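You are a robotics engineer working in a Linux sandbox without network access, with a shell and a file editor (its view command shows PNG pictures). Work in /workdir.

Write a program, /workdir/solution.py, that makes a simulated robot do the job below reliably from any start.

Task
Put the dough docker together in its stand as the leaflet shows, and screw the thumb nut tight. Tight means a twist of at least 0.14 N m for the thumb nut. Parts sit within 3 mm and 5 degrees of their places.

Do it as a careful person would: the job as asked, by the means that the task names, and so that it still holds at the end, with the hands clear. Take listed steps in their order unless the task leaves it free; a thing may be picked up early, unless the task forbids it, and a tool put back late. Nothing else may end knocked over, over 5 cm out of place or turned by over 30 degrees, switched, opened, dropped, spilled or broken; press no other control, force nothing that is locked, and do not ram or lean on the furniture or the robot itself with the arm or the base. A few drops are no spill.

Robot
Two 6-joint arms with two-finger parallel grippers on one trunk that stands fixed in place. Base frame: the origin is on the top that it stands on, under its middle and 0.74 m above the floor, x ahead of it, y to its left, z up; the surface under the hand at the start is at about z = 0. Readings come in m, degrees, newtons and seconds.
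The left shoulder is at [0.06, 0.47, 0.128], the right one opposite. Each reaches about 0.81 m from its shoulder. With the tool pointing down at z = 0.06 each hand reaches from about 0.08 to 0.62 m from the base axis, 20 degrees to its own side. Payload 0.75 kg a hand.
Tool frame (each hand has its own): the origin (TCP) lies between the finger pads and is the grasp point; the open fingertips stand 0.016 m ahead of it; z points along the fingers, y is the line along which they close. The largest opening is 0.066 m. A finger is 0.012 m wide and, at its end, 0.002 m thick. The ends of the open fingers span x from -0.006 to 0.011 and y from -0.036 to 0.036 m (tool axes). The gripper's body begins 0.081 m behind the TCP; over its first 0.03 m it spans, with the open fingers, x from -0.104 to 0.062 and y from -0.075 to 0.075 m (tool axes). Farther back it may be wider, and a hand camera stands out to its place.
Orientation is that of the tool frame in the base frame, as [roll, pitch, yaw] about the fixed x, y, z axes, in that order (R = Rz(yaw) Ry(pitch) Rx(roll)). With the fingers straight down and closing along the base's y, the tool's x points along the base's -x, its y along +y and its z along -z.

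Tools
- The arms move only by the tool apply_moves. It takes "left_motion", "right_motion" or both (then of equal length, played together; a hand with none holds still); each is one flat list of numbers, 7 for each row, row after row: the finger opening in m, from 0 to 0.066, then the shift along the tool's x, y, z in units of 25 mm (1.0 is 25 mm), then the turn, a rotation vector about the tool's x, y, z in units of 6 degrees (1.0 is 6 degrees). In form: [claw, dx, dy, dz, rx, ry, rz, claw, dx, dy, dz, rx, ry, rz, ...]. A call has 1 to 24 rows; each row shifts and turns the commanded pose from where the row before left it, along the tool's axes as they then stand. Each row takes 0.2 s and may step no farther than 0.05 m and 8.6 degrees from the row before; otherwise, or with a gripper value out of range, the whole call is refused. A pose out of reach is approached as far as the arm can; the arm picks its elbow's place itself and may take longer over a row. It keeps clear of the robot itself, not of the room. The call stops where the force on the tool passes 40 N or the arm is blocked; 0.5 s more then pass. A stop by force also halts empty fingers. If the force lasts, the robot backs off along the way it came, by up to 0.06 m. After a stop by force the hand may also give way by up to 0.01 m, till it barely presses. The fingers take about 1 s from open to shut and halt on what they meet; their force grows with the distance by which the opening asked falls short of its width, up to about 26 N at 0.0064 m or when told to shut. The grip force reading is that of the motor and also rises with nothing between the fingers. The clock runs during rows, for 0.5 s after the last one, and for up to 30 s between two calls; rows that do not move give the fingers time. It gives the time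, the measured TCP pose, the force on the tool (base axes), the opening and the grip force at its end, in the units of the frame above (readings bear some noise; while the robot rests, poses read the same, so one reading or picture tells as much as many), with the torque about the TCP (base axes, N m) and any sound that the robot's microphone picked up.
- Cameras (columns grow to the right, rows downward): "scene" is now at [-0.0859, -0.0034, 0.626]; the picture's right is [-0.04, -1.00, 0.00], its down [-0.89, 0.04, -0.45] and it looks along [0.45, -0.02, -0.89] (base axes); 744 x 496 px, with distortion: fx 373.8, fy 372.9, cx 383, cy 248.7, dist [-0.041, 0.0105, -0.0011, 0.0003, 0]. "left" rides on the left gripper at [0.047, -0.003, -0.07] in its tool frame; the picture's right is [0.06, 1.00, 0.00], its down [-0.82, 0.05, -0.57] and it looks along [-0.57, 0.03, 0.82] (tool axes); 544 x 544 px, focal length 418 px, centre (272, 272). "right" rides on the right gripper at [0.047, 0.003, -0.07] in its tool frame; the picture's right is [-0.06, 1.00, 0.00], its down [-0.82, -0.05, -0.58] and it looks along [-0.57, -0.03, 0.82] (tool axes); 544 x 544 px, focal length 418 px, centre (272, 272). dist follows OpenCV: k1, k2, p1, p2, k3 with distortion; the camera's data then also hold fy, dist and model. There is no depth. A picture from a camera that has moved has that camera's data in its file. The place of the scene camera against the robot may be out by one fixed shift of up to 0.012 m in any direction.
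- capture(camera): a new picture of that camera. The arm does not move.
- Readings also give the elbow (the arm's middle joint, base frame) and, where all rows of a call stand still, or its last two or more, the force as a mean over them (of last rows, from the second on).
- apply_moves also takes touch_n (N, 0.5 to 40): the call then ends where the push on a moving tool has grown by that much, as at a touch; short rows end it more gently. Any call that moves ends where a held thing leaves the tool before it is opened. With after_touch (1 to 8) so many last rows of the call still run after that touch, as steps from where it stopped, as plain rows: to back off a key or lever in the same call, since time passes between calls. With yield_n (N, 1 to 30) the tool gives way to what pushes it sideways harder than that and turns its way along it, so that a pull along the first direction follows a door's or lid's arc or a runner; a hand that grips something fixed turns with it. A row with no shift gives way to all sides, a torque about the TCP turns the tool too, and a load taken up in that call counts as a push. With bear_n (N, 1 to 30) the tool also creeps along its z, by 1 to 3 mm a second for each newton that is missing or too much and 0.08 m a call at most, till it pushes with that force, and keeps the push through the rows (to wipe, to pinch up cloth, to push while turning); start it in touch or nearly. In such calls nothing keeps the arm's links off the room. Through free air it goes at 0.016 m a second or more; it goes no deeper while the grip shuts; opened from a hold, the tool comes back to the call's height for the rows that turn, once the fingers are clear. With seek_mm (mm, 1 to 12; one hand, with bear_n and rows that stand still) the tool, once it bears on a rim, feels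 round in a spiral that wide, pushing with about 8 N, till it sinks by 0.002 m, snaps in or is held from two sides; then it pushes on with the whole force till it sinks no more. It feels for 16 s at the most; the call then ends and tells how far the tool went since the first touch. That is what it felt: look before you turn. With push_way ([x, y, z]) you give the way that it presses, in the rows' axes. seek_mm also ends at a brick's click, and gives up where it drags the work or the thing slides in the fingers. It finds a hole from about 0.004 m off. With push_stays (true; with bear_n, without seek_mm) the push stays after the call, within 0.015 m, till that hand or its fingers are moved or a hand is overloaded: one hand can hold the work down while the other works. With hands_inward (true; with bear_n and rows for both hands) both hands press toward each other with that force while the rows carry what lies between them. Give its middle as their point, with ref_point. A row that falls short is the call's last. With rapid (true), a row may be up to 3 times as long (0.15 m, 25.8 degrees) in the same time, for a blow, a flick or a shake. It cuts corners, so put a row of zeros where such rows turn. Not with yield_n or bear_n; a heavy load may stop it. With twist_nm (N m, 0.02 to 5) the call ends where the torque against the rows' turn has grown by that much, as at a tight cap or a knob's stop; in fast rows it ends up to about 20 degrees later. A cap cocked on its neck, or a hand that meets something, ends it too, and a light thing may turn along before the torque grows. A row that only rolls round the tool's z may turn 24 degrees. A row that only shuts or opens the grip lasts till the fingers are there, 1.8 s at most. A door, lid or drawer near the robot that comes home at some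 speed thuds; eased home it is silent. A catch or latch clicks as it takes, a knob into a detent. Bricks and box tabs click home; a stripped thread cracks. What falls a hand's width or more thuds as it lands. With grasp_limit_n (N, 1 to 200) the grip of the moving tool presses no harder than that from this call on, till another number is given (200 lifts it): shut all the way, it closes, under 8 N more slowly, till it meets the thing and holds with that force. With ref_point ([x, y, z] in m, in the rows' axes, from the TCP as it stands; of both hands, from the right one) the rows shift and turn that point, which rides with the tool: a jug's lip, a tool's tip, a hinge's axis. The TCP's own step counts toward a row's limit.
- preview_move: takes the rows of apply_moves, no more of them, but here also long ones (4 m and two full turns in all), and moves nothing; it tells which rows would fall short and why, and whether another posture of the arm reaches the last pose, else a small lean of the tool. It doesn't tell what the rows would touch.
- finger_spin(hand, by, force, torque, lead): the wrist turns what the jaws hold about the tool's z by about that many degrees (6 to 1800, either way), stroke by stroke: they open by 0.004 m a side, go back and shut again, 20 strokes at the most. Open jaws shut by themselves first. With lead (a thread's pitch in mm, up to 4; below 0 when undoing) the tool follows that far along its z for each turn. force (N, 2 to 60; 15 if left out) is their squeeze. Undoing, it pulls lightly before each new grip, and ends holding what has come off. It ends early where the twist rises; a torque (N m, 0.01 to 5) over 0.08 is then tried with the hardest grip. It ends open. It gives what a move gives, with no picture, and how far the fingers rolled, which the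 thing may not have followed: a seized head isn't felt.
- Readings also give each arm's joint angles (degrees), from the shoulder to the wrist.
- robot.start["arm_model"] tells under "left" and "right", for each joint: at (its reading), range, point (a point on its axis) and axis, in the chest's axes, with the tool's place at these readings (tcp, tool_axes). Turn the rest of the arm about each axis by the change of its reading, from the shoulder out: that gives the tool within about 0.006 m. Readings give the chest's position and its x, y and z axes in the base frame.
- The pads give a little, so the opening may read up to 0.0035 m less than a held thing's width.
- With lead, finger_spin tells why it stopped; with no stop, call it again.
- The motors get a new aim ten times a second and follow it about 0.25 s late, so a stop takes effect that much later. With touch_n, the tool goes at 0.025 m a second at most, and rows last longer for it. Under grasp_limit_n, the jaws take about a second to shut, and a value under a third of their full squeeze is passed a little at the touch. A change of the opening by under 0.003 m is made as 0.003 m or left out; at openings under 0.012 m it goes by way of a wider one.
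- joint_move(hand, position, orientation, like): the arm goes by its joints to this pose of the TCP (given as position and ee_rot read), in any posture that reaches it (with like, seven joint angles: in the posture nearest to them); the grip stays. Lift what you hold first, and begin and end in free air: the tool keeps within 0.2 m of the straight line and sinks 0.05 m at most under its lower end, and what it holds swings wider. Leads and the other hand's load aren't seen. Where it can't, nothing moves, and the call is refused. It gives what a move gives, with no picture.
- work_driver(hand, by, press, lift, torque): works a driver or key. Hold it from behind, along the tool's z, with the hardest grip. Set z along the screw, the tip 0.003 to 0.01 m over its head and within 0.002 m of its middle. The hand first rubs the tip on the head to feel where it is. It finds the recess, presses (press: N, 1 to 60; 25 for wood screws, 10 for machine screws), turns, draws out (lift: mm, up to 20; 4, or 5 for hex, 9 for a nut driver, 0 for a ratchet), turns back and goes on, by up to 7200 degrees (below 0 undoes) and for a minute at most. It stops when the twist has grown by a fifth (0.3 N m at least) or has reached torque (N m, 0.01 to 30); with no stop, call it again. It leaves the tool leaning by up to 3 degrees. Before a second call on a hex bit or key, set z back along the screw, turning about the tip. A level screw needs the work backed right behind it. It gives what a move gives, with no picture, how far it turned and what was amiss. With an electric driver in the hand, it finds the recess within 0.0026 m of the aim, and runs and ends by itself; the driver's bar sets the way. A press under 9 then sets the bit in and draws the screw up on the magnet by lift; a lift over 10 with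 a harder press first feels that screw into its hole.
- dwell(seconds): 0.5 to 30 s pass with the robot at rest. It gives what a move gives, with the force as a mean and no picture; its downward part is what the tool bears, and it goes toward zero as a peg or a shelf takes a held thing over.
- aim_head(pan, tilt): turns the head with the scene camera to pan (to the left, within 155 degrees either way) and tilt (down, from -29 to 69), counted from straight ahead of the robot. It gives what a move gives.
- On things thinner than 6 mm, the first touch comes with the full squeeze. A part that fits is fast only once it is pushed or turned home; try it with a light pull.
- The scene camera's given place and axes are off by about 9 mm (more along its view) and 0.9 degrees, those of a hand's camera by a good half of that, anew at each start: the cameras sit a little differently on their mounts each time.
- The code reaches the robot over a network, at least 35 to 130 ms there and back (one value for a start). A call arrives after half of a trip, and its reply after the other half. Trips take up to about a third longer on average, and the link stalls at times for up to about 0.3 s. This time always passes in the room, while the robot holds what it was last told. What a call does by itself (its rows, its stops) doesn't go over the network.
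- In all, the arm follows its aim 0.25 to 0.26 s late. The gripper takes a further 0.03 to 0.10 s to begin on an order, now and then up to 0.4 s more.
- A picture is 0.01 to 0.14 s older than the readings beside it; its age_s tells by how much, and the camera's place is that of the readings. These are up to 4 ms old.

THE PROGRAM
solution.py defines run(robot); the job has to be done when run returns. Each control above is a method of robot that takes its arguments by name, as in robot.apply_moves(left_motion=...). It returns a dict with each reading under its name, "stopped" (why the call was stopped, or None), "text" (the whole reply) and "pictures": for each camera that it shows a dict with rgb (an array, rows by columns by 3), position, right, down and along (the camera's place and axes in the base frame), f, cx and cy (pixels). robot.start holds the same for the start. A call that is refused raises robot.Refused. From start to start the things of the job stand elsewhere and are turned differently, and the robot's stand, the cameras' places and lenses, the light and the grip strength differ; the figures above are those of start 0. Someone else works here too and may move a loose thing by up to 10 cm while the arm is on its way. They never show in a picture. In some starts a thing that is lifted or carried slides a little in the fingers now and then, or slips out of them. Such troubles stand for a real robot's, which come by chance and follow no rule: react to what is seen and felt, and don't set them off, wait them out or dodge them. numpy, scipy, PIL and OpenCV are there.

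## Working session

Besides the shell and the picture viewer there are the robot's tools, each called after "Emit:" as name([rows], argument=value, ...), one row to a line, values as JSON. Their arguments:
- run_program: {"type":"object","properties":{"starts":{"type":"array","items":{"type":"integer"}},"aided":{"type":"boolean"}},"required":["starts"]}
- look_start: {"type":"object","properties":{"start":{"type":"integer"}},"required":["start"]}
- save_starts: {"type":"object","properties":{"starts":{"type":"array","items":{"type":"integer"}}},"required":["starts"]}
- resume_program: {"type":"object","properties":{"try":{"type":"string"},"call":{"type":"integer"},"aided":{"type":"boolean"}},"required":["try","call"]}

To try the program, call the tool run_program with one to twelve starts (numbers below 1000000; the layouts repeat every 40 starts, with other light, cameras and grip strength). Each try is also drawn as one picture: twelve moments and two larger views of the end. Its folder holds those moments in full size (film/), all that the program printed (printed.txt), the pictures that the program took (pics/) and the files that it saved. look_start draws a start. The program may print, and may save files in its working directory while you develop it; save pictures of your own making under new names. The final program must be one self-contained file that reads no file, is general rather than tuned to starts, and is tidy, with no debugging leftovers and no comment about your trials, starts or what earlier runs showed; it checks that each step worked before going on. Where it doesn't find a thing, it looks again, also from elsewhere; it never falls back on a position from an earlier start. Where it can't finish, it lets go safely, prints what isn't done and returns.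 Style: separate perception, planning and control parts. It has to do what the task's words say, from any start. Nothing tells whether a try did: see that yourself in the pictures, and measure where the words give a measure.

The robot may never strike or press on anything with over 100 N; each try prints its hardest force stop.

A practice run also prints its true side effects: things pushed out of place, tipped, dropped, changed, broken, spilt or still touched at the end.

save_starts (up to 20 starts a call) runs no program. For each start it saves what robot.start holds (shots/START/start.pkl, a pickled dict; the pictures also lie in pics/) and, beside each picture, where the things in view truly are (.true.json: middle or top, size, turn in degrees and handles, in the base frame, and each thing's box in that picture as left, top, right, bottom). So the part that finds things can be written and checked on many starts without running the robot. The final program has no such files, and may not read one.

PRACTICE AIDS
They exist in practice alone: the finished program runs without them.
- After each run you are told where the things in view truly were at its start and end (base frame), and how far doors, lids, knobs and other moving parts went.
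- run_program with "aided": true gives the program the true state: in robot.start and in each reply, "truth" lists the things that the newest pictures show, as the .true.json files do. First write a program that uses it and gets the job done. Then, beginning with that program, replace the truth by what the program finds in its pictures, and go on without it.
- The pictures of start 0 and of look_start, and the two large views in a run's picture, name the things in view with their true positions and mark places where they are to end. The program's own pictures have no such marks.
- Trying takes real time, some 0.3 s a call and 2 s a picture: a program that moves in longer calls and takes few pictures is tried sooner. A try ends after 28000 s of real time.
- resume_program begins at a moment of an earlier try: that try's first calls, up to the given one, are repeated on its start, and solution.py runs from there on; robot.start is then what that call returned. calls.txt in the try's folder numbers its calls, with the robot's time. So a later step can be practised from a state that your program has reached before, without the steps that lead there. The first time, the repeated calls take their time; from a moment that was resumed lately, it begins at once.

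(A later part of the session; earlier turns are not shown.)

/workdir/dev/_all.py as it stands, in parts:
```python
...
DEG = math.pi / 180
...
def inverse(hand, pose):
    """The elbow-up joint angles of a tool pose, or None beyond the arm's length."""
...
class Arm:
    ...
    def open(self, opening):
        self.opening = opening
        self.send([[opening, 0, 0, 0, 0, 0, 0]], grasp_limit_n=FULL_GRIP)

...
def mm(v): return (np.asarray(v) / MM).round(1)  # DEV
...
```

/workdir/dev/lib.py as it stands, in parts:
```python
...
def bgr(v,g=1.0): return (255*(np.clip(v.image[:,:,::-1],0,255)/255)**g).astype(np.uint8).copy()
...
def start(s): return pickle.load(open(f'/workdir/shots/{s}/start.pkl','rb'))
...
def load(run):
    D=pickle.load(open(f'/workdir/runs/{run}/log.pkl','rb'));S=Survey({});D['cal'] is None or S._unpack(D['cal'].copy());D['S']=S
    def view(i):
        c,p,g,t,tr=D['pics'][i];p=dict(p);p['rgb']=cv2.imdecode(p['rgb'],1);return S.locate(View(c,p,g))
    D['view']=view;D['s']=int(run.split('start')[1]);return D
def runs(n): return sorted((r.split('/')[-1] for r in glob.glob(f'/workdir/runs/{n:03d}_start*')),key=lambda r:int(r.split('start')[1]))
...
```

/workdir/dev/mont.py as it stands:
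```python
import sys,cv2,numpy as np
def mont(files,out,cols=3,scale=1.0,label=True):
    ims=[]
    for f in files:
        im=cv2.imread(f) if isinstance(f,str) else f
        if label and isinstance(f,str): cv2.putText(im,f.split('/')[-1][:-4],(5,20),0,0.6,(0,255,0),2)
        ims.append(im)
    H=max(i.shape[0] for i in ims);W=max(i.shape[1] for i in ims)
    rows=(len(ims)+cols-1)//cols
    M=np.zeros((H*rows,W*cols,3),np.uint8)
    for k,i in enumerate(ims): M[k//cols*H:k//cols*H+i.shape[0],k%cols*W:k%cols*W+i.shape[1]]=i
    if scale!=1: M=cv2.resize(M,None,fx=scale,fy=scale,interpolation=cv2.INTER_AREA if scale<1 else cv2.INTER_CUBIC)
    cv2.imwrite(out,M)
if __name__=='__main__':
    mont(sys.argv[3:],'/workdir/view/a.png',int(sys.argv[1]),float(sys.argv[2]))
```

View /workdir/view/a.png

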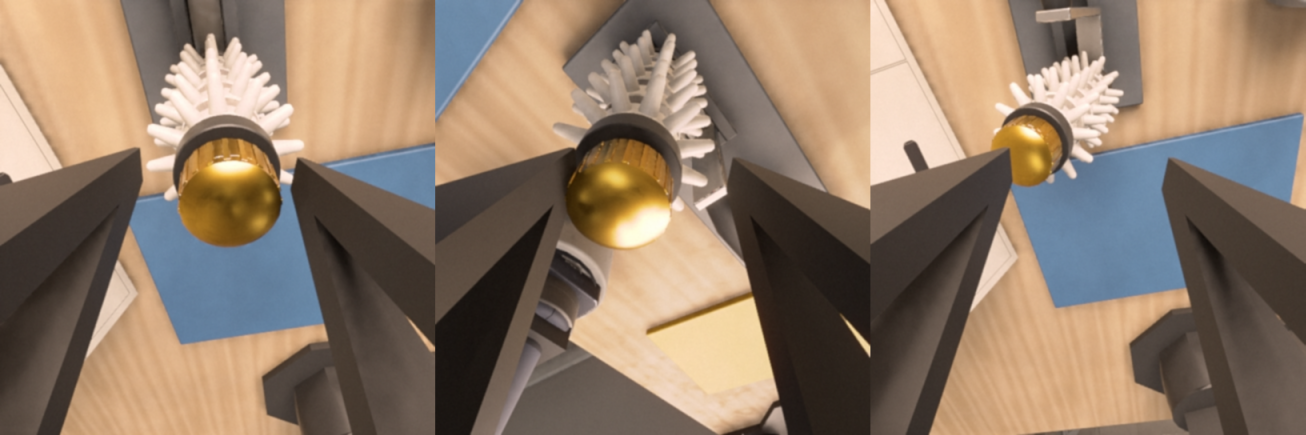

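```bash
cd /workdir/runs; for r in 026_* 028_*; do if grep -q "wind up" $r/say.txt; then echo "== $r $(grep 'screw ' $r/say.txt | head -1 | cut -d' ' -f3-) $(grep 'wind up' $r/say.txt | tail -1 | sed 's/.*grip//')"; grep "  wind [0-9-]" $r/say.txt | sed 's/.*wind //; s/\[ *[0-9. -]* \(-\?[0-9.]*\) *\] \[/q6 \1 [/' | tr -s ' ' | cut -c1-130 | tail -5;  grep " nut \[" $r/say.txt | tail -1; fi; done
```

```text
== 026_start242 screw left lean 3.7  33.0
-0.024 q6 -36.1 [-1.9, 3.2, -1.1] [-0.27, -0.25, -0.04] 25.2 [([0.172, 0.059, 0.154], 131.0, 2)]
0.194 q6 -36.8 [-1.4, 1.3, 1.1] [-0.14, -0.2, 0.2] 25.2 [([0.172, 0.059, 0.154], 131.0, 2)]
1076 #140 nut [172.8  56.3 151.4] tilt 0.3 s0.84
== 026_start248 screw left lean 0.0  33.0
0.079 q6 -31.4 [-3.8, 11.0, -1.2] [-0.15, -0.13, 0.1] 24.8 [([0.217, 0.008, 0.156], 34.0, 1)]
0.161 q6 -32.7 [0.1, -2.4, 1.1] [0.09, 0.2, 0.17] 24.8 [([0.218, 0.008, 0.156], 33.0, 1)]
0.193 q6 -33.6 [0.3, -3.5, 3.2] [0.12, 0.23, 0.22] 24.8 [([0.218, 0.008, 0.155], 32.0, 1)]
1049 #136 nut [224.   12.3 153.3] tilt 0.4 s0.80
== 026_start268 screw left lean 0.0  32.9
0.042 q6 -43.9 [-0.3, 1.6, -0.6] [-0.11, 0.05, 0.05] 24.8 [([0.218, 0.009, 0.154], 141.0, 0)]
0.130 q6 -44.2 [-0.7, 3.6, -1.6] [-0.17, 0.06, 0.13] 24.8 [([0.218, 0.009, 0.154], 141.0, 0)]
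0.208 q6 -45.5 [-0.1, -2.6, 2.0] [0.2, 0.12, 0.2] 24.8 [([0.218, 0.009, 0.154], 140.0, 0)]
1088 #134 nut [219.1  12.4 152.4] tilt 1.7 s0.62
== 026_start278 screw left lean 0.0  32.8
0.033 q6 -54.4 [-0.1, 1.5, -0.1] [-0.19, 0.03, 0.07] 25.1 [([0.168, 0.059, 0.155], 114.0, 1)]
0.187 q6 -55.7 [0.8, -3.7, 1.5] [0.16, 0.12, 0.18] 25.1 [([0.168, 0.059, 0.155], 113.0, 1)]
1049 #142 nut [175.3  63.1 152.7] tilt 0.6 s0.80
== 026_start280 screw left lean 0.8  32.9
0.065 q6 -72.8 [2.0, -2.7, 3.0] [0.17, 0.12, 0.05] 24.4 [([0.164, 0.057, 0.157], -163.0, 2)]
0.195 q6 -73.5 [0.3, 0.5, 0.3] [0.15, 0.14, 0.21] 24.4 [([0.165, 0.057, 0.157], -164.0, 2)]
0.030 q6 144.4 [-0.1, 2.5, -3.4] [-0.21, -0.01, 0.05] 25.0 [([0.168, 0.06, 0.154], -164.0, 0)]
0.156 q6 143.8 [-0.9, 3.6, -2.7] [-0.23, 0.0, 0.19] 25.0 [([0.168, 0.06, 0.154], -165.0, 0)]
0.190 q6 142.5 [1.2, -4.1, 5.7] [0.25, 0.13, 0.21] 24.8 [([0.168, 0.06, 0.154], -165.0, 0)]
1383 #182 nut [169.2  58.  152.7] tilt 0.9 s0.89
== 026_start389 screw left lean 0.0  25.6
0.037 q6 -42.6 [-0.1, 1.6, 0.0] [-0.18, 0.04, 0.03] 25.2 [([0.168, 0.059, 0.154], 6.0, 0)]
0.203 q6 -43.3 [0.4, 1.8, -0.5] [-0.17, 0.02, 0.23] 25.2 [([0.168, 0.059, 0.154], 6.0, 0)]
1017 #139 nut [174.   60.8 152.3] tilt 0.8 s0.76
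== 028_start405 screw left lean 0.0  23.9
0.031 q6 -53.9 [0.6, -1.2, 1.7] [0.08, -0.01, 0.05] 24.8 [([0.219, 0.009, 0.154], -163.0, 1)]
0.214 q6 -54.5 [1.3, -2.6, 1.8] [0.14, 0.07, 0.22] 24.8 [([0.219, 0.009, 0.154], -164.0, 1)]
962 #125 nut [224.5  12.4 153.5] tilt 0.5 s0.85
== 028_start406 screw left lean 0.0  33.0
0.046 q6 -47.7 [-0.2, 2.2, -2.9] [-0.2, -0.02, 0.06] 24.8 [([0.169, 0.059, 0.154], 74.0, 1)]
0.205 q6 -48.1 [-1.1, 2.2, -1.8] [-0.22, 0.03, 0.22] 24.8 [([0.169, 0.059, 0.154], 73.0, 1)]
1020 #136 nut [177.6  60.2 152.6] tilt 0.5 s0.84
== 028_start415 screw left lean 0.8  28.5
0.062 q6 -52.3 [-1.3, 3.3, -2.0] [-0.22, -0.07, 0.1] 25.2 [([0.169, 0.059, 0.154], 120.0, 1)]
0.192 q6 -52.9 [-0.9, 2.3, -1.8] [-0.09, -0.05, 0.19] 25.2 [([0.169, 0.059, 0.154], 119.0, 1)]
1040 #145 nut [173.9  58.  152.5] tilt 0.4 s0.85
== 028_start416 screw left lean 0.0  33.4
-0.002 q6 -72.3 [-2.0, 4.9, 0.1] [-0.15, -0.15, 0.01] 24.8 [([0.164, 0.06, 0.154], -17.0, 1)]
0.179 q6 [1.3, -1.6, 2.1] [0.23, 0.18, 0.18] 24.8 [([0.165, 0.06, 0.154], -17.0, 1)]
0.163 q6 -74.2 [-1.2, 4.6, 0.7] [-0.12, -0.08, 0.18] 24.8 [([0.165, 0.06, 0.154], -18.0, 1)]
0.171 q6 -75.6 [0.0, -0.5, 0.6] [0.25, 0.06, 0.19] 24.8 [([0.165, 0.06, 0.154], -19.0, 1)]
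0.207 q6 -76.4 [0.6, 1.6, 0.4] [-0.21, 0.06, 0.24] 24.8 [([0.166, 0.06, 0.154], -20.0, 1)]
1028 #140 nut [177.   57.9 152.8] tilt 0.5 s0.91
== 028_start417 screw left lean 2.2  33.0
0.074 q6 [-0.2, 3.7, 0.5] [-0.24, -0.2, 0.06] 24.3 [([0.168, 0.059, 0.155], -86.0, 1)]
0.184 q6 -59.8 [-0.3, 1.8, -0.3] [-0.11, -0.15, 0.19] 24.3 [([0.168, 0.059, 0.155], -87.0, 1)]
0.204 q6 -60.7 [0.1, -0.3, 0.0] [-0.02, -0.03, 0.16] 24.3 [([0.169, 0.059, 0.155], -88.0, 1)]
1114 #136 nut [165.6  56.7 151.9] tilt 1.2 s0.33
== 028_start420 screw left lean 0.0  32.7
0.014 q6 -9.5 [0.6, -1.6, 1.5] [0.13, 0.18, 0.05] 24.9 [([0.216, 0.007, 0.157], -60.0, 1)]
0.184 q6 -10.2 [0.9, -6.2, 1.5] [0.13, 0.16, 0.2] 24.9 [([0.216, 0.007, 0.156], -60.0, 1)]
0.170 q6 -11.3 [0.5, -1.3, -0.6] [0.02, 0.16, 0.21] 24.9 [([0.216, 0.007, 0.156], -62.0, 1)]
0.215 q6 -12.6 [0.2, 2.0, -2.2] [-0.07, 0.1, 0.28] 24.9 [([0.216, 0.007, 0.156], -63.0, 1)]
1003 #130 nut [221.5  10.6 152.9] tilt 1.8 s0.57
== 028_start421 screw left lean 0.8  33.0
-0.013 q6 -55.3 [-1.2, 1.9, -0.3] [-0.22, 0.02, 0.0] 24.8 [([0.166, 0.059, 0.154], 4.0, 1)]
0.180 q6 [0.2, 1.9, 0.4] [-0.1, 0.09, 0.16] 24.8 [([0.166, 0.059, 0.154], 3.0, 0)]
0.209 q6 -57.1 [-0.1, 2.4, -0.5] [-0.18, -0.11, 0.23] 24.8 [([0.166, 0.059, 0.154], 2.0, 0)]
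1057 #142 nut [168.5  57.9 152.4] tilt 0.4 s0.74
== 028_start422 screw left lean 0.0  33.0
0.084 q6 -55.6 [1.1, -3.5, 2.2] [0.13, 0.02, 0.1] 24.9 [([0.219, 0.008, 0.155], -99.0, 1)]
0.196 q6 -56.2 [-1.9, 5.8, -1.0] [-0.15, 0.04, 0.18] 24.9 [([0.218, 0.008, 0.155], -99.0, 1)]
1064 #137 nut [223.1  16.  153.1] tilt 0.5 s0.83
== 028_start427 screw left lean 0.0  27.1
0.047 q6 -69.1 [0.1, -1.7, 0.3] [-0.04, 0.01, 0.07] 24.8 [([0.218, 0.009, 0.154], 122.0, 1)]
0.196 q6 -69.7 [1.8, -1.8, 0.0] [-0.02, 0.06, 0.18] 24.8 [([0.219, 0.01, 0.154], 121.0, 1)]
1277 #166 nut [220.8  10.4 152.4] tilt 0.4 s0.86
```

```bash
cd /workdir/dev; sed -n 13,30p ../runs/028_start423/say.txt; python3 -c "
import pickle
s=pickle.load(open('/workdir/shots/23/start.pkl','rb'))
for k,v in s.items():
    if 'pict' not in k and 'model' not in k: print(k,v)
" | head -20; cat > /workdir/solution.py <<'EOF'
import numpy as np
def run(robot):
    f=open('say.txt','w')
    def show(tag,r):
        f.write('%s %s gap %.4f %s F%s T%s %s\n'%(tag,r['left_position'],r['left_finger_gap'],r['left_joint angles'],r['left_contact_force'],r['left_ft_torque'],[(t['centre'],t['yaw'],t['tilt']) for t in r.get('truth',[]) if 'nut' in t['name'] or 'handle' in t['name']]));f.flush()
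    show('start',robot.start)
    robot.capture(camera='left');robot.capture(camera='scene')
    show('open',robot.apply_moves(left_motion=[0.042,0,0,0,0,0,0],grasp_limit_n=200))
    robot.capture(camera='left');robot.capture(camera='scene')
    show('dwell',robot.dwell(seconds=1.0))
EOF
```

```text
    ~~~~~~~~~~~~~~~^^^^^^^^^^^^^^^^^^^^^^^^^^^^^^
  File "solution.py", line 1695, in try_travel
    route = pilot.route(arm.q, goal)
  File "solution.py", line 1091, in route
    margin = min(TRAVEL_MARGIN, self.clearance(start), self.clearance(goal)) - 0.002
                                ~~~~~~~~~~~~~~^^^^^^^
  File "solution.py", line 1040, in clearance
    _, joints, tool = chain(self.model.hand, q + self.model.bend(q))
                                                 ~~~~~~~~~~~~~~~^^^
  File "solution.py", line 191, in bend
    return self.errors[:6] + np.r_[0, self.errors[12:16], 0] * gravity_torques(self.hand, q)
                                                               ~~~~~~~~~~~~~~~^^^^^^^^^^^^^^
  File "solution.py", line 164, in gravity_torques
    axes, points, tool = chain(hand, q)
                         ~~~~~^^^^^^^^^
  File "solution.py", line 126, in chain
    swivel = rot(EZ * -q[0])
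                       ~^^^
stopped None
text time_s: 0.0
left_position: [0.2882, 0.0367, 0.2816]
left_ee_rot: [179.4, -0.3, 179.9]
left_contact_force: [-0.6, 1.1, -0.6]
left_ft_torque: [-0.14, -0.07, 0.0]
left_finger_gap: 0.066
left_finger_force: 0.0
left_joint angles: [62.2, 41.6, 0.0, 14.3, 0.0, 124.8, 62.1]
left_elbow: [0.1738, 0.2541, 0.3132]
right_position: [0.2936, -0.1983, 0.314]
right_ee_rot: [-179.6, -0.3, -179.9]
right_contact_force: [0.6, -0.3, 0.0]
right_ft_torque: [-0.01, 0.02, 0.02]
right_finger_gap: 0.066
right_finger_force: 0.1
right_joint angles: [49.3, 2.7, 0.0, 70.1, -0.1, 107.8, 49.2]
right_elbow: [0.1082, -0.4142, 0.425]
chest position: [-0.0001, 0.0, 0.1279]
chest axes: [[1.0, 0.0, 0.0], [0.0, 1.0, 0.0], [0.0, 0.0, 1.0]]
```

Emit:
resume_program(try="028_start417", call=768, aided=true)

```text
start 417: the program ran to its end; ended at 1048 s after 6 calls; force stops 0; side effects: docker nut is still touched; picture: runs/029_start417/film.png
truly, at the start (base frame, m): end bush middle [0.122, -0.316, 0.01], turned 154.0 degrees; pin wheel middle [0.02, 0.164, 0.014], turned 2.0 degrees; spacer ring middle [0.17, -0.203, 0.013], turned 1.0 degrees; pin wheel middle [0.085, 0.28, 0.014], turned 86.0 degrees; spacer ring middle [0.228, -0.309, 0.013], turned 16.0 degrees; pin wheel middle [0.111, 0.149, 0.014], turned -94.0 degrees; spacer ring middle [0.233, -0.204, 0.013], turned 106.0 degrees; pin wheel middle [0.159, 0.28, 0.014], turned -87.0 degrees; spacer ring middle [0.046, -0.279, 0.013], turned 40.0 degrees; pin wheel middle [0.206, 0.188, 0.014], turned -87.0 degrees; end bush middle [0.027, -0.208, 0.013], turned 62.0 degrees; thumb nut middle [0.121, -0.24, 0.017], turned -6.0 degrees; dough docker leaflet middle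 [0.39, 0.049, 0.133], turned -83.0 degrees; docker handle middle [0.167, -0.024, 0.084], turned -90.0 degrees; docker stand middle [0.167, -0.01, 0.045], turned -90.0 degrees; blue wheel board middle [0.116, 0.231, 0.004], turned -87.0 degrees
truly, at the end (base frame, m): end bush middle [0.166, 0.061, 0.033], turned 17.0 degrees; pin wheel middle [0.163, 0.064, 0.13], turned 120.0 degrees; pin wheel middle [0.164, 0.064, 0.109], turned -179.0 degrees; pin wheel middle [0.165, 0.063, 0.087], turned -30.0 degrees; pin wheel middle [0.166, 0.062, 0.065], turned 60.0 degrees; pin wheel middle [0.166, 0.061, 0.043], turned -151.0 degrees; end bush middle [0.163, 0.065, 0.141], turned 17.0 degrees; thumb nut middle [0.162, 0.065, 0.156], turned -87.0 degrees; docker handle middle [0.165, -0.022, 0.089], turned -89.0 degrees; docker stand middle [0.167, -0.01, 0.045], turned -90.0 degrees; dough docker leaflet middle [0.39, 0.049, 0.133], turned -83.0 degrees; blue wheel board middle [0.115, 0.232, 0.004], turned -88.0 degrees; napkin middle [0.312, -0.521, 0.016], its own corners [[0.353, -0.553, 0.001], [0.301, -0.612, 0.016], [0.208, -0.491, 0.001], [0.41, -0.395, 0.001]], 34% lying open; yellow parts board middle [0.107, -0.233, 0.004], turned -97.0 degrees
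```

```bash
cd /workdir/runs/029_start417; cat say.txt; ls pics; cd /workdir/dev; python3 -c "
from mont import mont
import cv2,glob
f=sorted(glob.glob('/workdir/runs/029_start417/pics/*.png'));print(f)
ims=[]
for x in f:
    im=cv2.imread(x)
    if 'scene' in x: im=cv2.resize(im[100:300,220:420],(544,544),interpolation=cv2.INTER_CUBIC)
    ims.append(im)
mont(ims[-4:],'/workdir/view/a.png',2,0.9)"
```

```text
start [0.176, 0.0594, 0.1615] gap 0.0243 [75.3, 15.1, 0.0, 82.7, -2.4, 84.0, -60.7] F[-0.3, 0.7, 0.1] T[-0.01, -0.01, 0.18] [([0.169, 0.059, 0.155], -88.0, 1), ([0.167, -0.025, 0.084], -90.0, 1)]
open [0.1759, 0.0594, 0.1614] gap 0.0422 [75.4, 15.2, 0.0, 82.7, -2.4, 84.0, -61.6] F[-0.9, 1.3, -2.1] T[-0.11, -0.11, 0.03] [([0.163, 0.065, 0.156], -87.0, 3), ([0.165, -0.022, 0.089], -89.0, 3)]
dwell [0.1758, 0.0594, 0.1613] gap 0.0422 [75.4, 15.2, 0.0, 82.7, -2.3, 84.0, -61.6] F[0.5, 1.7, -2.2] T[-0.08, -0.12, 0.03] [([0.162, 0.065, 0.156], -87.0, 3), ([0.165, -0.022, 0.089], -89.0, 3)]
828_left.json
828_left.png
829_scene.json
829_scene.png
831_left.json
831_left.png
832_scene.json
832_scene.png
['/workdir/runs/029_start417/pics/828_left.png', '/workdir/runs/029_start417/pics/829_scene.png', '/workdir/runs/029_start417/pics/831_left.png', '/workdir/runs/029_start417/pics/832_scene.png']
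```

View /workdir/view/a.png

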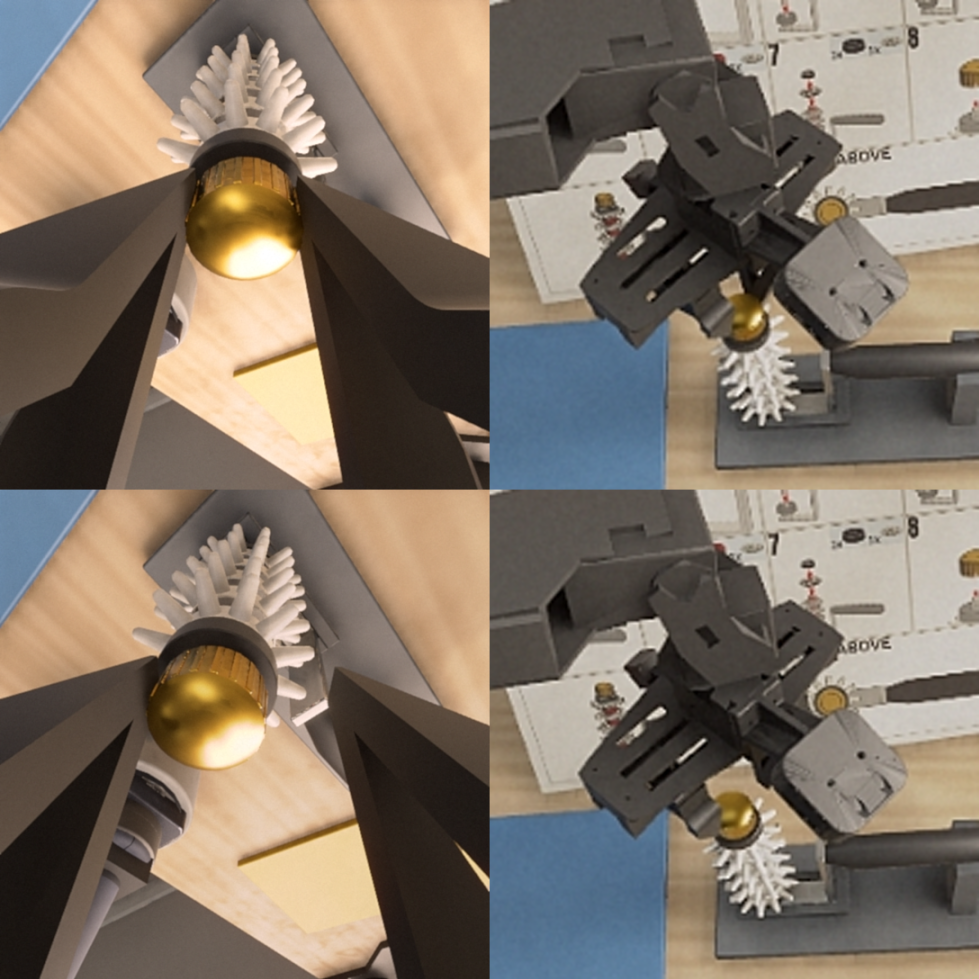

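```bash
cd /workdir/runs; for r in 026_* 028_*; do if grep -q "wind up" $r/say.txt; then echo "$r $(sed '/  wind [0-9-]/,$d' $r/say.txt | tail -8 | tac | sed '/ nut \[/q' | tac | cut -d' ' -f3- | tr -s ' \n' ' ') $(grep stroke $r/say.txt | tail -1 | sed 's/.*sunk/sunk/')"; fi; done; awk '$2>1018 && $2<1030' 028_start417/calls.txt; cd ../dev; grep -n -A26 "def find_stacked" src/55_poses.py
```

```text
026_start242 nut [173. 53.8 151.8] tilt 0.7 s0.92 settle [ 0.6 -0.4 0.1 -0.2 0.1 0.2]  sunk 7.8
026_start248 nut [222.8 9.6 153.8] tilt 1.0 s0.86 settle [ 0.5 -0.2 0.8 -1.6 -0.5 -0.3] settle [ 0.1 0.3 0. -1.5 -0.5 -0.3] settle [-0.2 0. -0.1 -1.5 -0.5 -0.4] settle [-0.2 0. -0.2 -1.5 -0.4 -0.1] settle [-0.2 0.1 -0.4 -1.5 -0.4 -0.1]  sunk 7.4
026_start268 nut [218.9 10.5 154.9] tilt 0.5 s0.77 settle [-0.1 0.6 -1. 2. 0.7 -0.3] settle [-0.4 -0.7 0.6 0.5 0.2 0.1] settle [-0.2 -0.3 0.8 0.1 0.1 0. ]  sunk 6.4
026_start278 nut [174. 61.1 153.4] tilt 0.2 s0.85 settle [-0.4 -1.3 0.4 -0.6 -0.2 0.1] settle [ 0.5 0.7 0.6 -0.1 -0. 0.4] settle [ 0.4 0.8 0.6 -0.1 0. 0.3] settle [ 0.4 0.7 0.6 -0.1 0. 0.3] settle [ 0.3 0.7 0.6 -0.1 0. 0.2]  sunk 7.4
026_start280 nut [168.4 58.2 153.3] tilt 0.6 s0.92 settle [ 0.1 -1.6 0.9 -0. 0.2 -0.5] settle [ 0.3 0.1 -0.4 0.6 0.1 -0. ]  sunk 7.0
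026_start389 nut [173.3 58.5 153.7] tilt 0.4 s0.83 settle [-0.5 -0. 0.8 -0.3 -0.2 0.1]  sunk 7.1
028_start405 nut [223.8 10.2 153.9] tilt 0.1 s0.91 settle [ 0.1 0.5 -2.2 -1.4 -0.5 -0. ] settle [-0. 0.6 -0.3 -1.6 -0.5 -0.1] settle [-0.1 0.6 -1.8 -1.6 -0.6 -0.1] settle [-0.4 0.2 0.5 -2.2 -0.7 -0.2] settle [-0.1 0.7 0.4 -2.2 -0.7 0. ]  sunk 7.3
028_start406 nut [177.2 58.6 153.4] tilt 0.6 s0.90 settle [ 0.1 0.4 -0.6 -0.6 0. -0.1]  sunk 7.4
028_start415 nut [173.1 56.3 153.1] tilt 0.4 s0.88 settle [-0.5 -0.1 -0.9 0.2 0. -0.3]  sunk 7.7
028_start416 nut [176.5 56.7 153.5] tilt 0.2 s0.87 settle [-1.8 -0.8 0.3 1.2 0.6 0.2] settle [-1.6 -0.7 0.1 1.3 0.6 0.3] settle [-0.5 -0. 0. 1.5 0.4 0.1] settle [-0.2 0.1 -0.1 1.6 0.4 0.1] settle [-0.2 0.1 -0.1 1.6 0.4 0.1]  sunk 7.2
028_start417 nut [167.7 54.6 151.3] tilt 0.6 s0.88 settle [-0.9 0.4 1.1 -0.1 0.1 0. ] settle [-0.7 0.4 0.4 -0. 0. 0. ] settle [ 0.4 -0.2 0.4 -0.2 -0. 0. ]  sunk 7.7
028_start420 nut [220.4 7.9 155.1] tilt 0.1 s0.92 settle [ 0.4 0. 4. 0.1 -0.2 0.7] settle [ 0.4 0.1 3.9 0.1 -0.3 0.4] settle [ 0.1 0.4 4. 0.2 -0.3 0.3] settle [-0.5 -0.9 3. 0. -0.1 -0.3] settle [-0.5 -0. -0.4 0.4 0.2 0.4]  sunk 7.3
028_start421 nut [166.9 55.8 153.5] tilt 0.4 s0.86 settle [-1.1 -0.5 -0.3 0.1 0.1 -0.7] settle [-0.4 -0.1 -1.7 0.4 0.1 -0.1]  sunk 7.7
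028_start422 nut [221.1 11.9 154.2] tilt 0.5 s0.80 settle [ 1.1 -1.1 0.2 0.8 0.3 0.2] settle [-0.1 0.3 -0.1 1.1 0.5 0.1]  sunk 7.6
028_start427 nut [220. 8.8 153.1] tilt 0.7 s0.86 settle [ 0.1 0.5 -2.4 -1.3 -0.5 -0.3] settle [ 0.3 0.4 -0.3 -1.6 -0.5 0. ] settle [ 0.2 0.5 -0. -1.6 -0.5 0. ] settle [-0.3 0.4 0.1 -1.6 -0.4 0. ] settle [-0.3 0.5 0.3 -1.5 -0.5 0. ]  sunk 7.3
753 1019.0 s apply_moves
754 1020.2 s dwell
755 1020.3 s capture
756 1021.2 s apply_moves
757 1022.0 s apply_moves
758 1022.9 s apply_moves
759 1024.2 s apply_moves
760 1029.6 s apply_moves
253:def find_stacked(view, kind, seat):
254-    """The part that best fits a view near its seat on the axle."""
255-    sightings = [Sighting(view, kind)]
256-    sigma = np.r_[[(3 if kind is NUT else 1) * DEG] * 2, 6 * DEG, 0.002, 0.002, 0.002]
257-    hits = sorted(sightings[0].search(seat.p, 0.004, [seat.R @ spin for spin in spins(kind)]), key=lambda hit: -hit.support)
258-    return best_of(refine(sightings, pose, sigma) for pose in [seat] + [hit.pose for hit in hits[:3]])
259-
260-
261-def find_tip(view, guess, spread):
262-    """The middle of the axle's flat end, an even disc with a rim, and how clearly it shows."""
263-    steps = np.arange(-spread, spread + 1e-4, 0.0003)
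264-    centres = guess + np.array(list(itertools.product(steps, steps, [0])))
265-
266-    def shades(radius):
267-        return sample(view.image, view.project(centres[:, None] + radius * RIM[::2]))
268-
269-    face = np.concatenate([shades(0.0005), shades(0.0014), shades(TIP_RADIUS - 0.0007)], axis=1)
270-    shade = face.mean(1, keepdims=True)
271-    unevenness = np.linalg.norm(face - shade, axis=2).mean(1)
272-    rim = np.sqrt(np.linalg.norm(shades(TIP_RADIUS + 0.0004) - shades(TIP_RADIUS - 0.0003), axis=2)).mean(1) ** 2
273-    clarity = rim / (unevenness + 3) * view.sees(view.project(centres))
274-    best, x = centres[clarity.argmax()], np.zeros(2)
275-    px, normals = edge_normals(view, view.pose.inv, best + TIP_RADIUS * RIM, np.cross(EZ, RIM))
276-    edges, strength = find_edges(view.image, px, normals, 1.5)
277-    keep = strength > 0.4 * np.median(strength)
278-    for _ in range(3):
279-        x = least_squares_step(lambda t: np.sum((view.project(best + np.r_[t, 0] + TIP_RADIUS * RIM) - edges) * normals, 1)[keep],
```

```bash
cat > /workdir/solution.py <<'EOF'
import numpy as np
def run(robot):
    f=open('say.txt','w')
    def show(tag,r):
        f.write('%s %s gap %.4f %s F%s T%s %s\n'%(tag,r['left_position'],r['left_finger_gap'],r['left_joint angles'][-1],r['left_contact_force'],r['left_ft_torque'],[(t['centre'],t['yaw'],t['tilt']) for t in r.get('truth',[]) if 'nut' in t['name'] or 'handle' in t['name']]));f.flush();return r
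    r=show('start',robot.start);z=r['left_position'][2];g=r['left_finger_gap']
    for _ in range(12):
        r=show('up',robot.apply_moves(left_motion=[g,0,0,-0.04,0,0,0]))
        if r['left_position'][2]>z+0.0022: break
    show('grip',robot.apply_moves(left_motion=[0,0,0,0,0,0,0],grasp_limit_n=200))
    for _ in range(3):
        r=show('roll',robot.apply_moves(left_motion=[0,0,0,0,0,0,3.5/6]*24,twist_nm=0.1))
        if 'torque grew' in r['text']: break
    for _ in range(6):
        show('wind',robot.apply_moves(left_motion=[0,0,0,0,0,0,0.2]))
        r=show('dwell',robot.dwell(seconds=0.5))
        if r['left_ft_torque'][2]>0.185: break
    robot.capture(camera='left')
    show('open',robot.apply_moves(left_motion=[0.042,0,0,0,0,0,0],grasp_limit_n=200))
    robot.capture(camera='left')
    show('dwell',robot.dwell(seconds=1.0))
EOF
```

```text
(no output)
```

Emit:
resume_program(try="028_start417", call=758, aided=true)

```text
start 417: the program ran to its end; ended at 1050 s after 17 calls; force stops 0; side effects: none; picture: runs/030_start417/film.png
truly, at the start (base frame, m): end bush middle [0.122, -0.316, 0.01], turned 154.0 degrees; pin wheel middle [0.02, 0.164, 0.014], turned 2.0 degrees; spacer ring middle [0.17, -0.203, 0.013], turned 1.0 degrees; pin wheel middle [0.085, 0.28, 0.014], turned 86.0 degrees; spacer ring middle [0.228, -0.309, 0.013], turned 16.0 degrees; pin wheel middle [0.111, 0.149, 0.014], turned -94.0 degrees; spacer ring middle [0.233, -0.204, 0.013], turned 106.0 degrees; pin wheel middle [0.159, 0.28, 0.014], turned -87.0 degrees; spacer ring middle [0.046, -0.279, 0.013], turned 40.0 degrees; pin wheel middle [0.206, 0.188, 0.014], turned -87.0 degrees; end bush middle [0.027, -0.208, 0.013], turned 62.0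 degrees; thumb nut middle [0.121, -0.24, 0.017], turned -6.0 degrees; dough docker leaflet middle [0.39, 0.049, 0.133], turned -83.0 degrees; docker handle middle [0.167, -0.024, 0.084], turned -90.0 degrees; docker stand middle [0.167, -0.01, 0.045], turned -90.0 degrees; blue wheel board middle [0.116, 0.231, 0.004], turned -87.0 degrees
truly, at the end (base frame, m): end bush middle [0.167, 0.06, 0.03], turned 16.0 degrees; pin wheel middle [0.167, 0.06, 0.128], turned 119.0 degrees; pin wheel middle [0.167, 0.06, 0.106], turned 180.0 degrees; pin wheel middle [0.167, 0.06, 0.084], turned -31.0 degrees; pin wheel middle [0.167, 0.059, 0.063], turned 59.0 degrees; pin wheel middle [0.167, 0.06, 0.041], turned -152.0 degrees; end bush middle [0.167, 0.06, 0.139], turned 16.0 degrees; thumb nut middle [0.167, 0.06, 0.154], turned -86.0 degrees; docker handle middle [0.167, -0.025, 0.084], turned -90.0 degrees; docker stand middle [0.167, -0.01, 0.045], turned -90.0 degrees; dough docker leaflet middle [0.39, 0.049, 0.133], turned -83.0 degrees; blue wheel board middle [0.115, 0.232, 0.004], turned -88.0 degrees; napkin middle [0.312, -0.521, 0.016], its own corners [[0.353, -0.553, 0.001], [0.301, -0.612, 0.016], [0.208, -0.491, 0.001], [0.41, -0.395, 0.001]], 34% lying open; yellow parts board middle [0.107, -0.233, 0.004], turned -97.0 degrees
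```

```bash
cd /workdir/runs/030_start417; cat say.txt; cd /workdir/dev; cat > t62.py <<'EOF'
from lib import *
D=load('028_start414')
mont([bgr(D['view'](i)) for i in (35,36,39,46,47,61)],'/workdir/view/a.png',3,0.85)
D2=[load(r) for r in runs(28) if '423' not in r]
for d in D2:
    print(d['s'],(d['S'].arms['left'].errors[:6]/DEG).round(1),mm(d['S'].arms['left'].errors[9:12]),(d['S'].arms['left'].errors[6:9]/DEG).round(1))
    H=[r for r in d['rec'] if r['tag']=='held' and r['kind']=='pin wheel' and r['before'] is not None]
    print('    ',[tuple(mm(r['pose'][0]-r['before'][0])[[0,2]].tolist()) for r in H if np.linalg.norm(r['pose'][0]-r['before'][0])>0.0015])
EOF
python3 t62.py
```

```text
start [0.1728, 0.0578, 0.1616] gap 0.0418 148.4 F[2.4, -6.6, 2.4] T[0.2, 0.1, -0.01] [([0.167, 0.06, 0.154], 122.0, 0), ([0.167, -0.025, 0.084], -90.0, 0)]
up [0.1727, 0.0579, 0.1616] gap 0.0418 148.4 F[1.4, -2.9, -0.4] T[0.03, 0.04, 0.0] [([0.167, 0.06, 0.154], 122.0, 0), ([0.167, -0.025, 0.084], -90.0, 0)]
up [0.1726, 0.0578, 0.1617] gap 0.0418 148.4 F[1.1, -0.9, -1.7] T[-0.17, -0.02, -0.03] [([0.167, 0.06, 0.154], 122.0, 0), ([0.167, -0.025, 0.084], -90.0, 0)]
up [0.1722, 0.0585, 0.1619] gap 0.0418 148.4 F[-0.6, 3.0, -4.1] T[-0.24, 0.01, 0.02] [([0.167, 0.06, 0.154], 122.0, 0), ([0.167, -0.025, 0.084], -90.0, 0)]
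up [0.172, 0.059, 0.1629] gap 0.0418 148.4 F[-1.3, 5.1, -3.4] T[-0.21, -0.03, -0.02] [([0.167, 0.06, 0.154], 122.0, 0), ([0.167, -0.025, 0.084], -90.0, 0)]
up [0.1721, 0.0587, 0.1646] gap 0.0418 148.4 F[-0.5, 3.8, -3.7] T[-0.25, -0.03, 0.0] [([0.167, 0.06, 0.154], 122.0, 0), ([0.167, -0.025, 0.084], -90.0, 0)]
grip [0.172, 0.0593, 0.1653] gap 0.0251 148.4 F[-1.1, 5.2, 0.3] T[-0.18, -0.01, 0.02] [([0.165, 0.06, 0.155], 122.0, 0), ([0.166, -0.025, 0.084], -90.0, 0)]
roll [0.1727, 0.0589, 0.1661] gap 0.0247 65.1 F[1.4, -4.5, 0.9] T[0.4, 0.03, 0.06] [([0.166, 0.06, 0.155], 39.0, 1), ([0.167, -0.025, 0.085], -90.0, 1)]
roll [0.1733, 0.0594, 0.1663] gap 0.0247 -19.1 F[-0.6, 1.6, -0.3] T[0.13, -0.08, 0.04] [([0.167, 0.06, 0.155], -45.0, 0), ([0.167, -0.024, 0.085], -90.0, 0)]
roll [0.1728, 0.0585, 0.1663] gap 0.0247 -58.9 F[0.1, 1.6, 0.9] T[-0.09, 0.06, -0.09] [([0.166, 0.059, 0.155], -85.0, 1), ([0.167, -0.025, 0.084], -90.0, 1)]
wind [0.1728, 0.0585, 0.1663] gap 0.0247 -59.4 F[-1.2, 2.9, 0.2] T[-0.18, -0.13, 0.07] [([0.166, 0.059, 0.155], -85.0, 1), ([0.167, -0.025, 0.084], -90.0, 1)]
dwell [0.1729, 0.0585, 0.1663] gap 0.0247 -59.4 F[-0.7, 2.8, -0.2] T[-0.16, -0.17, 0.11] [([0.166, 0.059, 0.155], -86.0, 1), ([0.167, -0.025, 0.084], -90.0, 1)]
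wind [0.173, 0.0585, 0.1663] gap 0.0247 -60.2 F[-0.7, 3.1, 0.1] T[-0.08, -0.11, 0.18] [([0.167, 0.059, 0.155], -86.0, 1), ([0.167, -0.025, 0.084], -90.0, 1)]
dwell [0.1731, 0.0585, 0.1663] gap 0.0247 -60.2 F[-0.6, 3.5, -0.1] T[-0.17, -0.11, 0.19] [([0.167, 0.059, 0.155], -86.0, 1), ([0.167, -0.025, 0.084], -90.0, 1)]
open [0.1729, 0.0585, 0.1663] gap 0.0418 -61.2 F[-0.4, 3.1, -1.9] T[-0.21, -0.08, -0.02] [([0.167, 0.06, 0.154], -86.0, 0), ([0.167, -0.025, 0.084], -90.0, 0)]
dwell [0.1729, 0.0584, 0.1664] gap 0.0418 -61.2 F[-0.9, 2.8, -0.7] T[-0.18, -0.07, -0.02] [([0.167, 0.06, 0.154], -86.0, 0), ([0.167, -0.025, 0.084], -90.0, 0)]
405 [-0.8 -1.   1.6  0.9 -1.2  0.3] [ 6.2 -1.3 -1.8] [-0.2  0.2 -0.1]
     []
406 [-0.7  0.8 -0.   0.3 -0.3  0.6] [ 2.  -3.5  4.9] [-0.6 -0.1 -0. ]
     [(1.5, 0.6)]
412 [ 0.1 -1.   2.1 -0.9 -0.6 -1.2] [ 8.1 -0.8 -2.3] [-0.3 -0.5  0. ]
     [(1.5, 1.7), (-1.7, 0.2), (3.5, 2.6)]
414 [-0.4  1.4  1.1 -0.1 -0.3  1.7] [ 9.3  0.6 -8.5] [ 0.1  0.6 -0.6]
     [(4.6, 3.1), (2.2, 1.9), (4.2, 3.7), (0.5, -1.5), (-3.5, 1.5), (4.9, 3.9), (-2.8, -0.5), (2.0, 0.8), (-2.3, -1.9), (4.1, 0.8), (3.5, 1.3), (4.6, 3.7), (2.2, 1.0)]
415 [-0.9 -0.1  1.1  2.2 -1.3  1.1] [-5.2 -0.3  4.9] [-0.1 -0.1 -0.2]
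     [(1.6, 0.9), (0.7, 1.6), (1.8, -0.3), (0.5, 1.5), (1.7, 1.1)]
416 [-0.6  0.5  0.4  1.1 -1.7  3.5] [-3.7 -1.2 11.2] [-0.  -0.6 -0.1]
     []
417 [-0.9 -0.8 -0.5  3.6 -0.2  1.8] [-0.8  0.2  4.2] [ 0.1 -0.5 -0.2]
     []
420 [ 0.7 -1.6  1.4 -0.9 -1.9 -3.3] [-2.   0.1  1.1] [-0.6 -0.5 -0.5]
     []
421 [-0.3  0.6 -0.8  1.4 -0.5  1.3] [ 2.7 -5.4 -1. ] [-0.2 -0.9 -0. ]
     []
422 [-3.1 -0.5 -0.4  2.8  4.   2. ] [-5.4  0.5 -1. ] [-0.2 -0.5 -0.3]
     [(0.4, -1.9), (-0.3, 1.6)]
427 [-0.7 -0.2  0.7  1.5 -0.4  3.3] [ 7.7 -2.7 -0.3] [-0.2 -0.1 -0.1]
     [(0.5, 1.5)]
```

View /workdir/view/a.png

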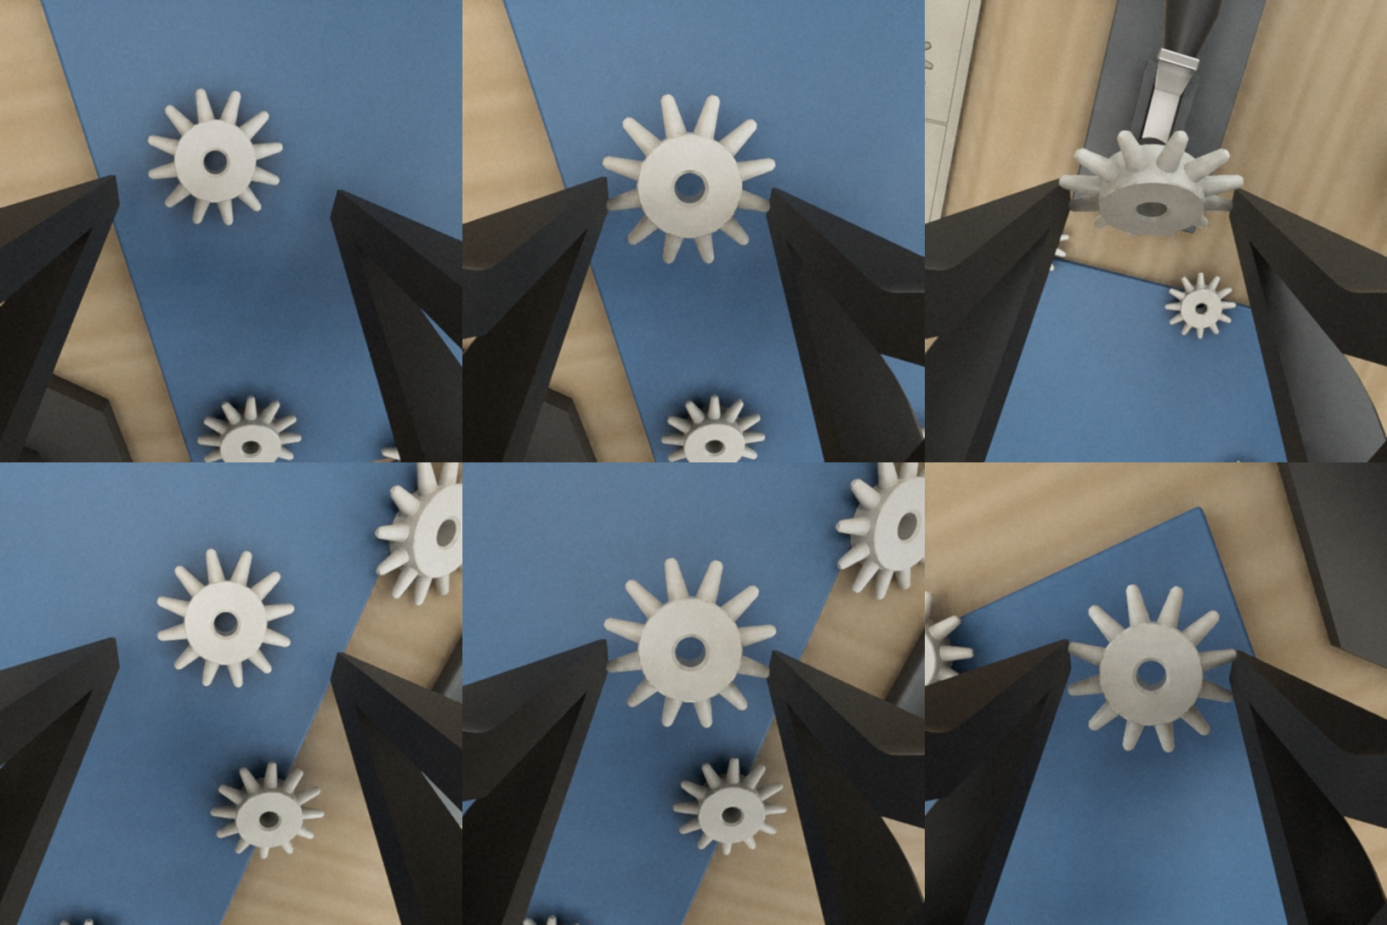

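```bash
cd /workdir/dev
sed -n 60,200p src/45_survey.py; sed -n 1,45p src/40_views.py
```

```text
    for name, mask in masks.items():
        rows, columns = np.nonzero(cv2.erode(mask.astype(np.uint8), np.ones((5, 5))))
        spots = view.on_level(np.c_[columns, rows], BOARD_HEIGHT)
        spots = spots[(np.abs(spots[:, 0] - 0.15) < 0.3) & (np.abs(spots[:, 1]) < 0.45)]
        if len(spots) < 500:
            return None
        x, y = np.median(spots[:, :2], axis=0)
        places[name], _ = search_body(view, name, x + 0.024 * span, y + 0.024 * span, np.arange(-21, 22, 3) * DEG)
    x, y = (places["blue"][:2] + places["yellow"][:2]) / 2
    places["stand"], stand_score = search_body(view, "stand", x + np.arange(-0.06, 0.12, 0.006),
                                               y + np.arange(-0.05, 0.05, 0.008), np.arange(-15, 16, 3) * DEG)
    places["leaflet"], _ = search_body(view, "leaflet", places["stand"][0] + np.arange(0.07, 0.2, 0.008),
                                       y + np.arange(-0.17, 0.17, 0.01), np.arange(-12, 13, 2) * DEG)
    return places if stand_score > 0.3 else None


def find_mount(views):
    """The camera's shift on its mount, from where the open fingers show in its pictures."""
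    view = views[0]
    image = np.min([tinted(v, "fingers") for v in views], axis=0)
    steps = np.arange(-14, 14.1, 2) * MM
    shifts = np.array(list(itertools.product(steps, steps, steps[::2])))
    frames = [CAMERA_MOUNT[view.camera].shifted(shift).inv for shift in shifts]
    return shifts[outline_contrast(view, image, frames, fingers_outline(view.gap), 6, 40).argmax()]


class Survey:
    """The true poses of all cameras and the places of the fixtures, fitted together."""

    SCENE_SIGMA = np.r_[[0.9 * DEG] * 3, [9 * MM] * 3]

    def __init__(self, places):
        self.arms = {hand: ArmModel(hand) for hand in HANDS}
        self.scene_error = np.zeros(6)
        self.places = places
        self.last_seen = {}

    def frame(self, name):
        return flat_pose(*self.places[name])

    def locate(self, view):
        """Give a view its true camera pose."""
        if view.camera == "scene":
            view.pose = view.given.nudged(self.scene_error)
        else:
            arm = self.arms[view.camera]
            view.mount, view.pose = arm.mount, arm.tool(view.q) @ arm.mount
        return view

    def _pack(self):
        return np.concatenate([self.arms[h].errors for h in HANDS] + [self.scene_error]
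                              + [self.places[b] for b in BODIES])

    def _unpack(self, x):
        size = len(ArmModel.SIGMA)
        self.arms = {hand: ArmModel(hand, x[k * size:(k + 1) * size]) for k, hand in enumerate(HANDS)}
        self.scene_error = x[2 * size:2 * size + 6]
        self.places = dict(zip(BODIES, x[2 * size + 6:].reshape(-1, 3)))

    def _in_camera(self, view, name):
        return view.mount.inv if name == "fingers" else view.pose.inv @ self.frame(name)

    def _match(self, view, name, reach):
        """Outline points of a body, the edges found for them and their normals."""
        frame = self._in_camera(view, name)
        points, tangents = fingers_outline(view.gap) if name == "fingers" else body_outline(name, frame.inv.p)
        px, normals = edge_normals(view, frame, points, tangents)
        keep = view.in_frame(px) if name == "fingers" else view.sees(px, 5) & ((frame @ points)[:, 2] > 0.03)
        if keep.sum() < 8:
            return None
        found, strength = find_edges(tinted(view, name), px[keep], normals[keep], reach)
        strong = strength > max(4, 0.4 * np.percentile(strength, 70))
        return view, name, points[keep][strong], found[strong], normals[keep][strong]

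    def fit(self, views, reaches):
        """Fit everything to the edges in the views; gives each hand's share of edges that agree."""
        sigma = np.r_[ArmModel.SIGMA, ArmModel.SIGMA, self.SCENE_SIGMA, np.tile([0.05, 0.05, 0.2], len(BODIES))]
        x = self._pack()
        mean = np.where(np.arange(len(x)) < len(x) - 3 * len(BODIES), 0, x)

        def residuals(trial):
            self._unpack(trial)
            for view in views:
                self.locate(view)
            return np.concatenate([np.sum((v.pixels(self._in_camera(v, name) @ points) - found) * normals, 1)
                                   for v, name, points, found, normals in matches])

        for reach in reaches:
            matches = []
            for view in map(self.locate, views):
                names = BODIES if view.camera == "scene" else BODIES[:3] + ("fingers",)
                limits = {name: min(reach, 10) if name == "fingers" or view.camera == "scene" else reach for name in names}
                matches += filter(None, (self._match(view, name, limits[name]) for name in names))
            for _ in range(2):
                x = least_squares_step(residuals, x, sigma / 2, mean, scale=max(0.6, reach / 5))
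            errors = residuals(x)
        cameras = np.concatenate([[view.camera] * len(points) for view, _, points, _, _ in matches])
        self.last = [(m[0], m[1], e) for m, e in zip(matches, np.split(errors, np.cumsum([len(m[2]) for m in matches])))]  # DEV
        return {hand: np.mean(np.abs(errors[cameras == hand]) < 1.5) for hand in HANDS if hand in cameras}

    def calibrate(self, views):
        for hand in HANDS:
            errors = np.zeros(len(ArmModel.SIGMA))
            errors[9:12] = find_mount([v for v in views if v.camera == hand])
            self.arms[hand] = ArmModel(hand, errors)
        return self.fit(views, (50, 40, 25, 15, 8, 5, 3, 3))

    def _fit_body(self, view, name, place):
        """A fixture's place from one view alone, and how many of its edges agree with that."""
        kept, agreeing = self.places[name], 0
        for reach in (10, 5, 3, 2):
            self.places[name] = place
            match = self._match(view, name, reach)
            if match is None:
                break
            points, found, normals = match[2:]

            def residuals(trial):
                return np.sum((view.project(flat_pose(*trial) @ points) - found) * normals, 1)

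            for _ in range(2):
                place = least_squares_step(residuals, place, (0.01, 0.01, 0.05), place, scale=max(0.6, reach / 5))
            agreeing = np.sum(np.abs(residuals(place)) < 1)
        self.places[name] = kept
        return place, agreeing

    def track(self, view):
        """Let the fixtures' places follow whatever has moved since the last scene picture."""
        for name in BODIES:
            before, usual = self.last_seen.setdefault(name, self._fit_body(view, name, self.places[name]))
            place, agreeing = self._fit_body(view, name, before)
            if agreeing < 0.5 * usual:
                steps = np.arange(-0.112, 0.113, 0.008)
                rough, _ = search_body(view, name, before[0] + steps, before[1] + steps, before[2] + np.arange(-16, 17, 4) * DEG)
                place, agreeing = self._fit_body(view, name, rough)
            if agreeing > 0.6 * usual and np.linalg.norm((place - before) * (1, 1, 0.1)) > 0.002:
                say('fixture moved', name, (place - before).round(4), agreeing, usual)  # DEV
                self.places[name] = self.places[name] + place - before
                self.last_seen[name] = place, usual


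# =============================================================================
# Perception: pictures and edges
# =============================================================================

class View:
    """One picture as an ideal pinhole camera would have taken it."""

    def __init__(self, camera, picture, gap=MAX_GAP):
        self.camera, self.gap = camera, gap
        self.f, self.centre = picture["f"], np.array([picture["cx"], picture["cy"]])
        rgb = np.ascontiguousarray(picture["rgb"])
        if "dist" in picture:
            lens = np.array([[self.f, 0, picture["cx"]], [0, picture.get("fy", self.f), picture["cy"]], [0, 0, 1]])
            ideal = lens.copy()
            ideal[1, 1] = self.f
            rgb = cv2.undistort(rgb, lens, np.asarray(picture["dist"], float), None, ideal)
        self.image = cv2.GaussianBlur(rgb.astype(np.float32), (0, 0), 0.7)
        u, _, vt = np.linalg.svd(np.array([picture["right"], picture["down"], picture["along"]], float).T)
        self.given = self.pose = Pose(picture["position"], u @ vt)
        self.mount = CAMERA_MOUNT.get(camera)
        self.q = inverse(camera, self.given @ self.mount.inv) if self.mount else None

    @property
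    def tool(self):
        return self.pose @ self.mount.inv

    def pixels(self, in_camera):
        return self.centre + self.f * in_camera[..., :2] / np.maximum(in_camera[..., 2:], 1e-3)

    def project(self, points):
        return self.pixels(self.pose.inv @ points)

    def on_level(self, px, z):
        """Where the rays through pixels meet a level plane."""
        px = np.asarray(px, float)
        rays = np.concatenate([(px - self.centre) / self.f, np.ones(px.shape[:-1] + (1,))], -1) @ self.pose.R.T
        return self.pose.p + rays * (z - self.pose.p[2]) / np.minimum(rays[..., 2:], -1e-3)

    def in_frame(self, px, margin=3):
        return np.all((px > margin) & (px < np.array(self.image.shape[1::-1]) - 1 - margin), axis=-1)

    def sees(self, px, margin=3):
        """Which pixels lie in the frame and clear of the hand's own fingers."""
        clear = self.in_frame(px, margin)
        for side in (-1, 1) if self.mount else ():
```

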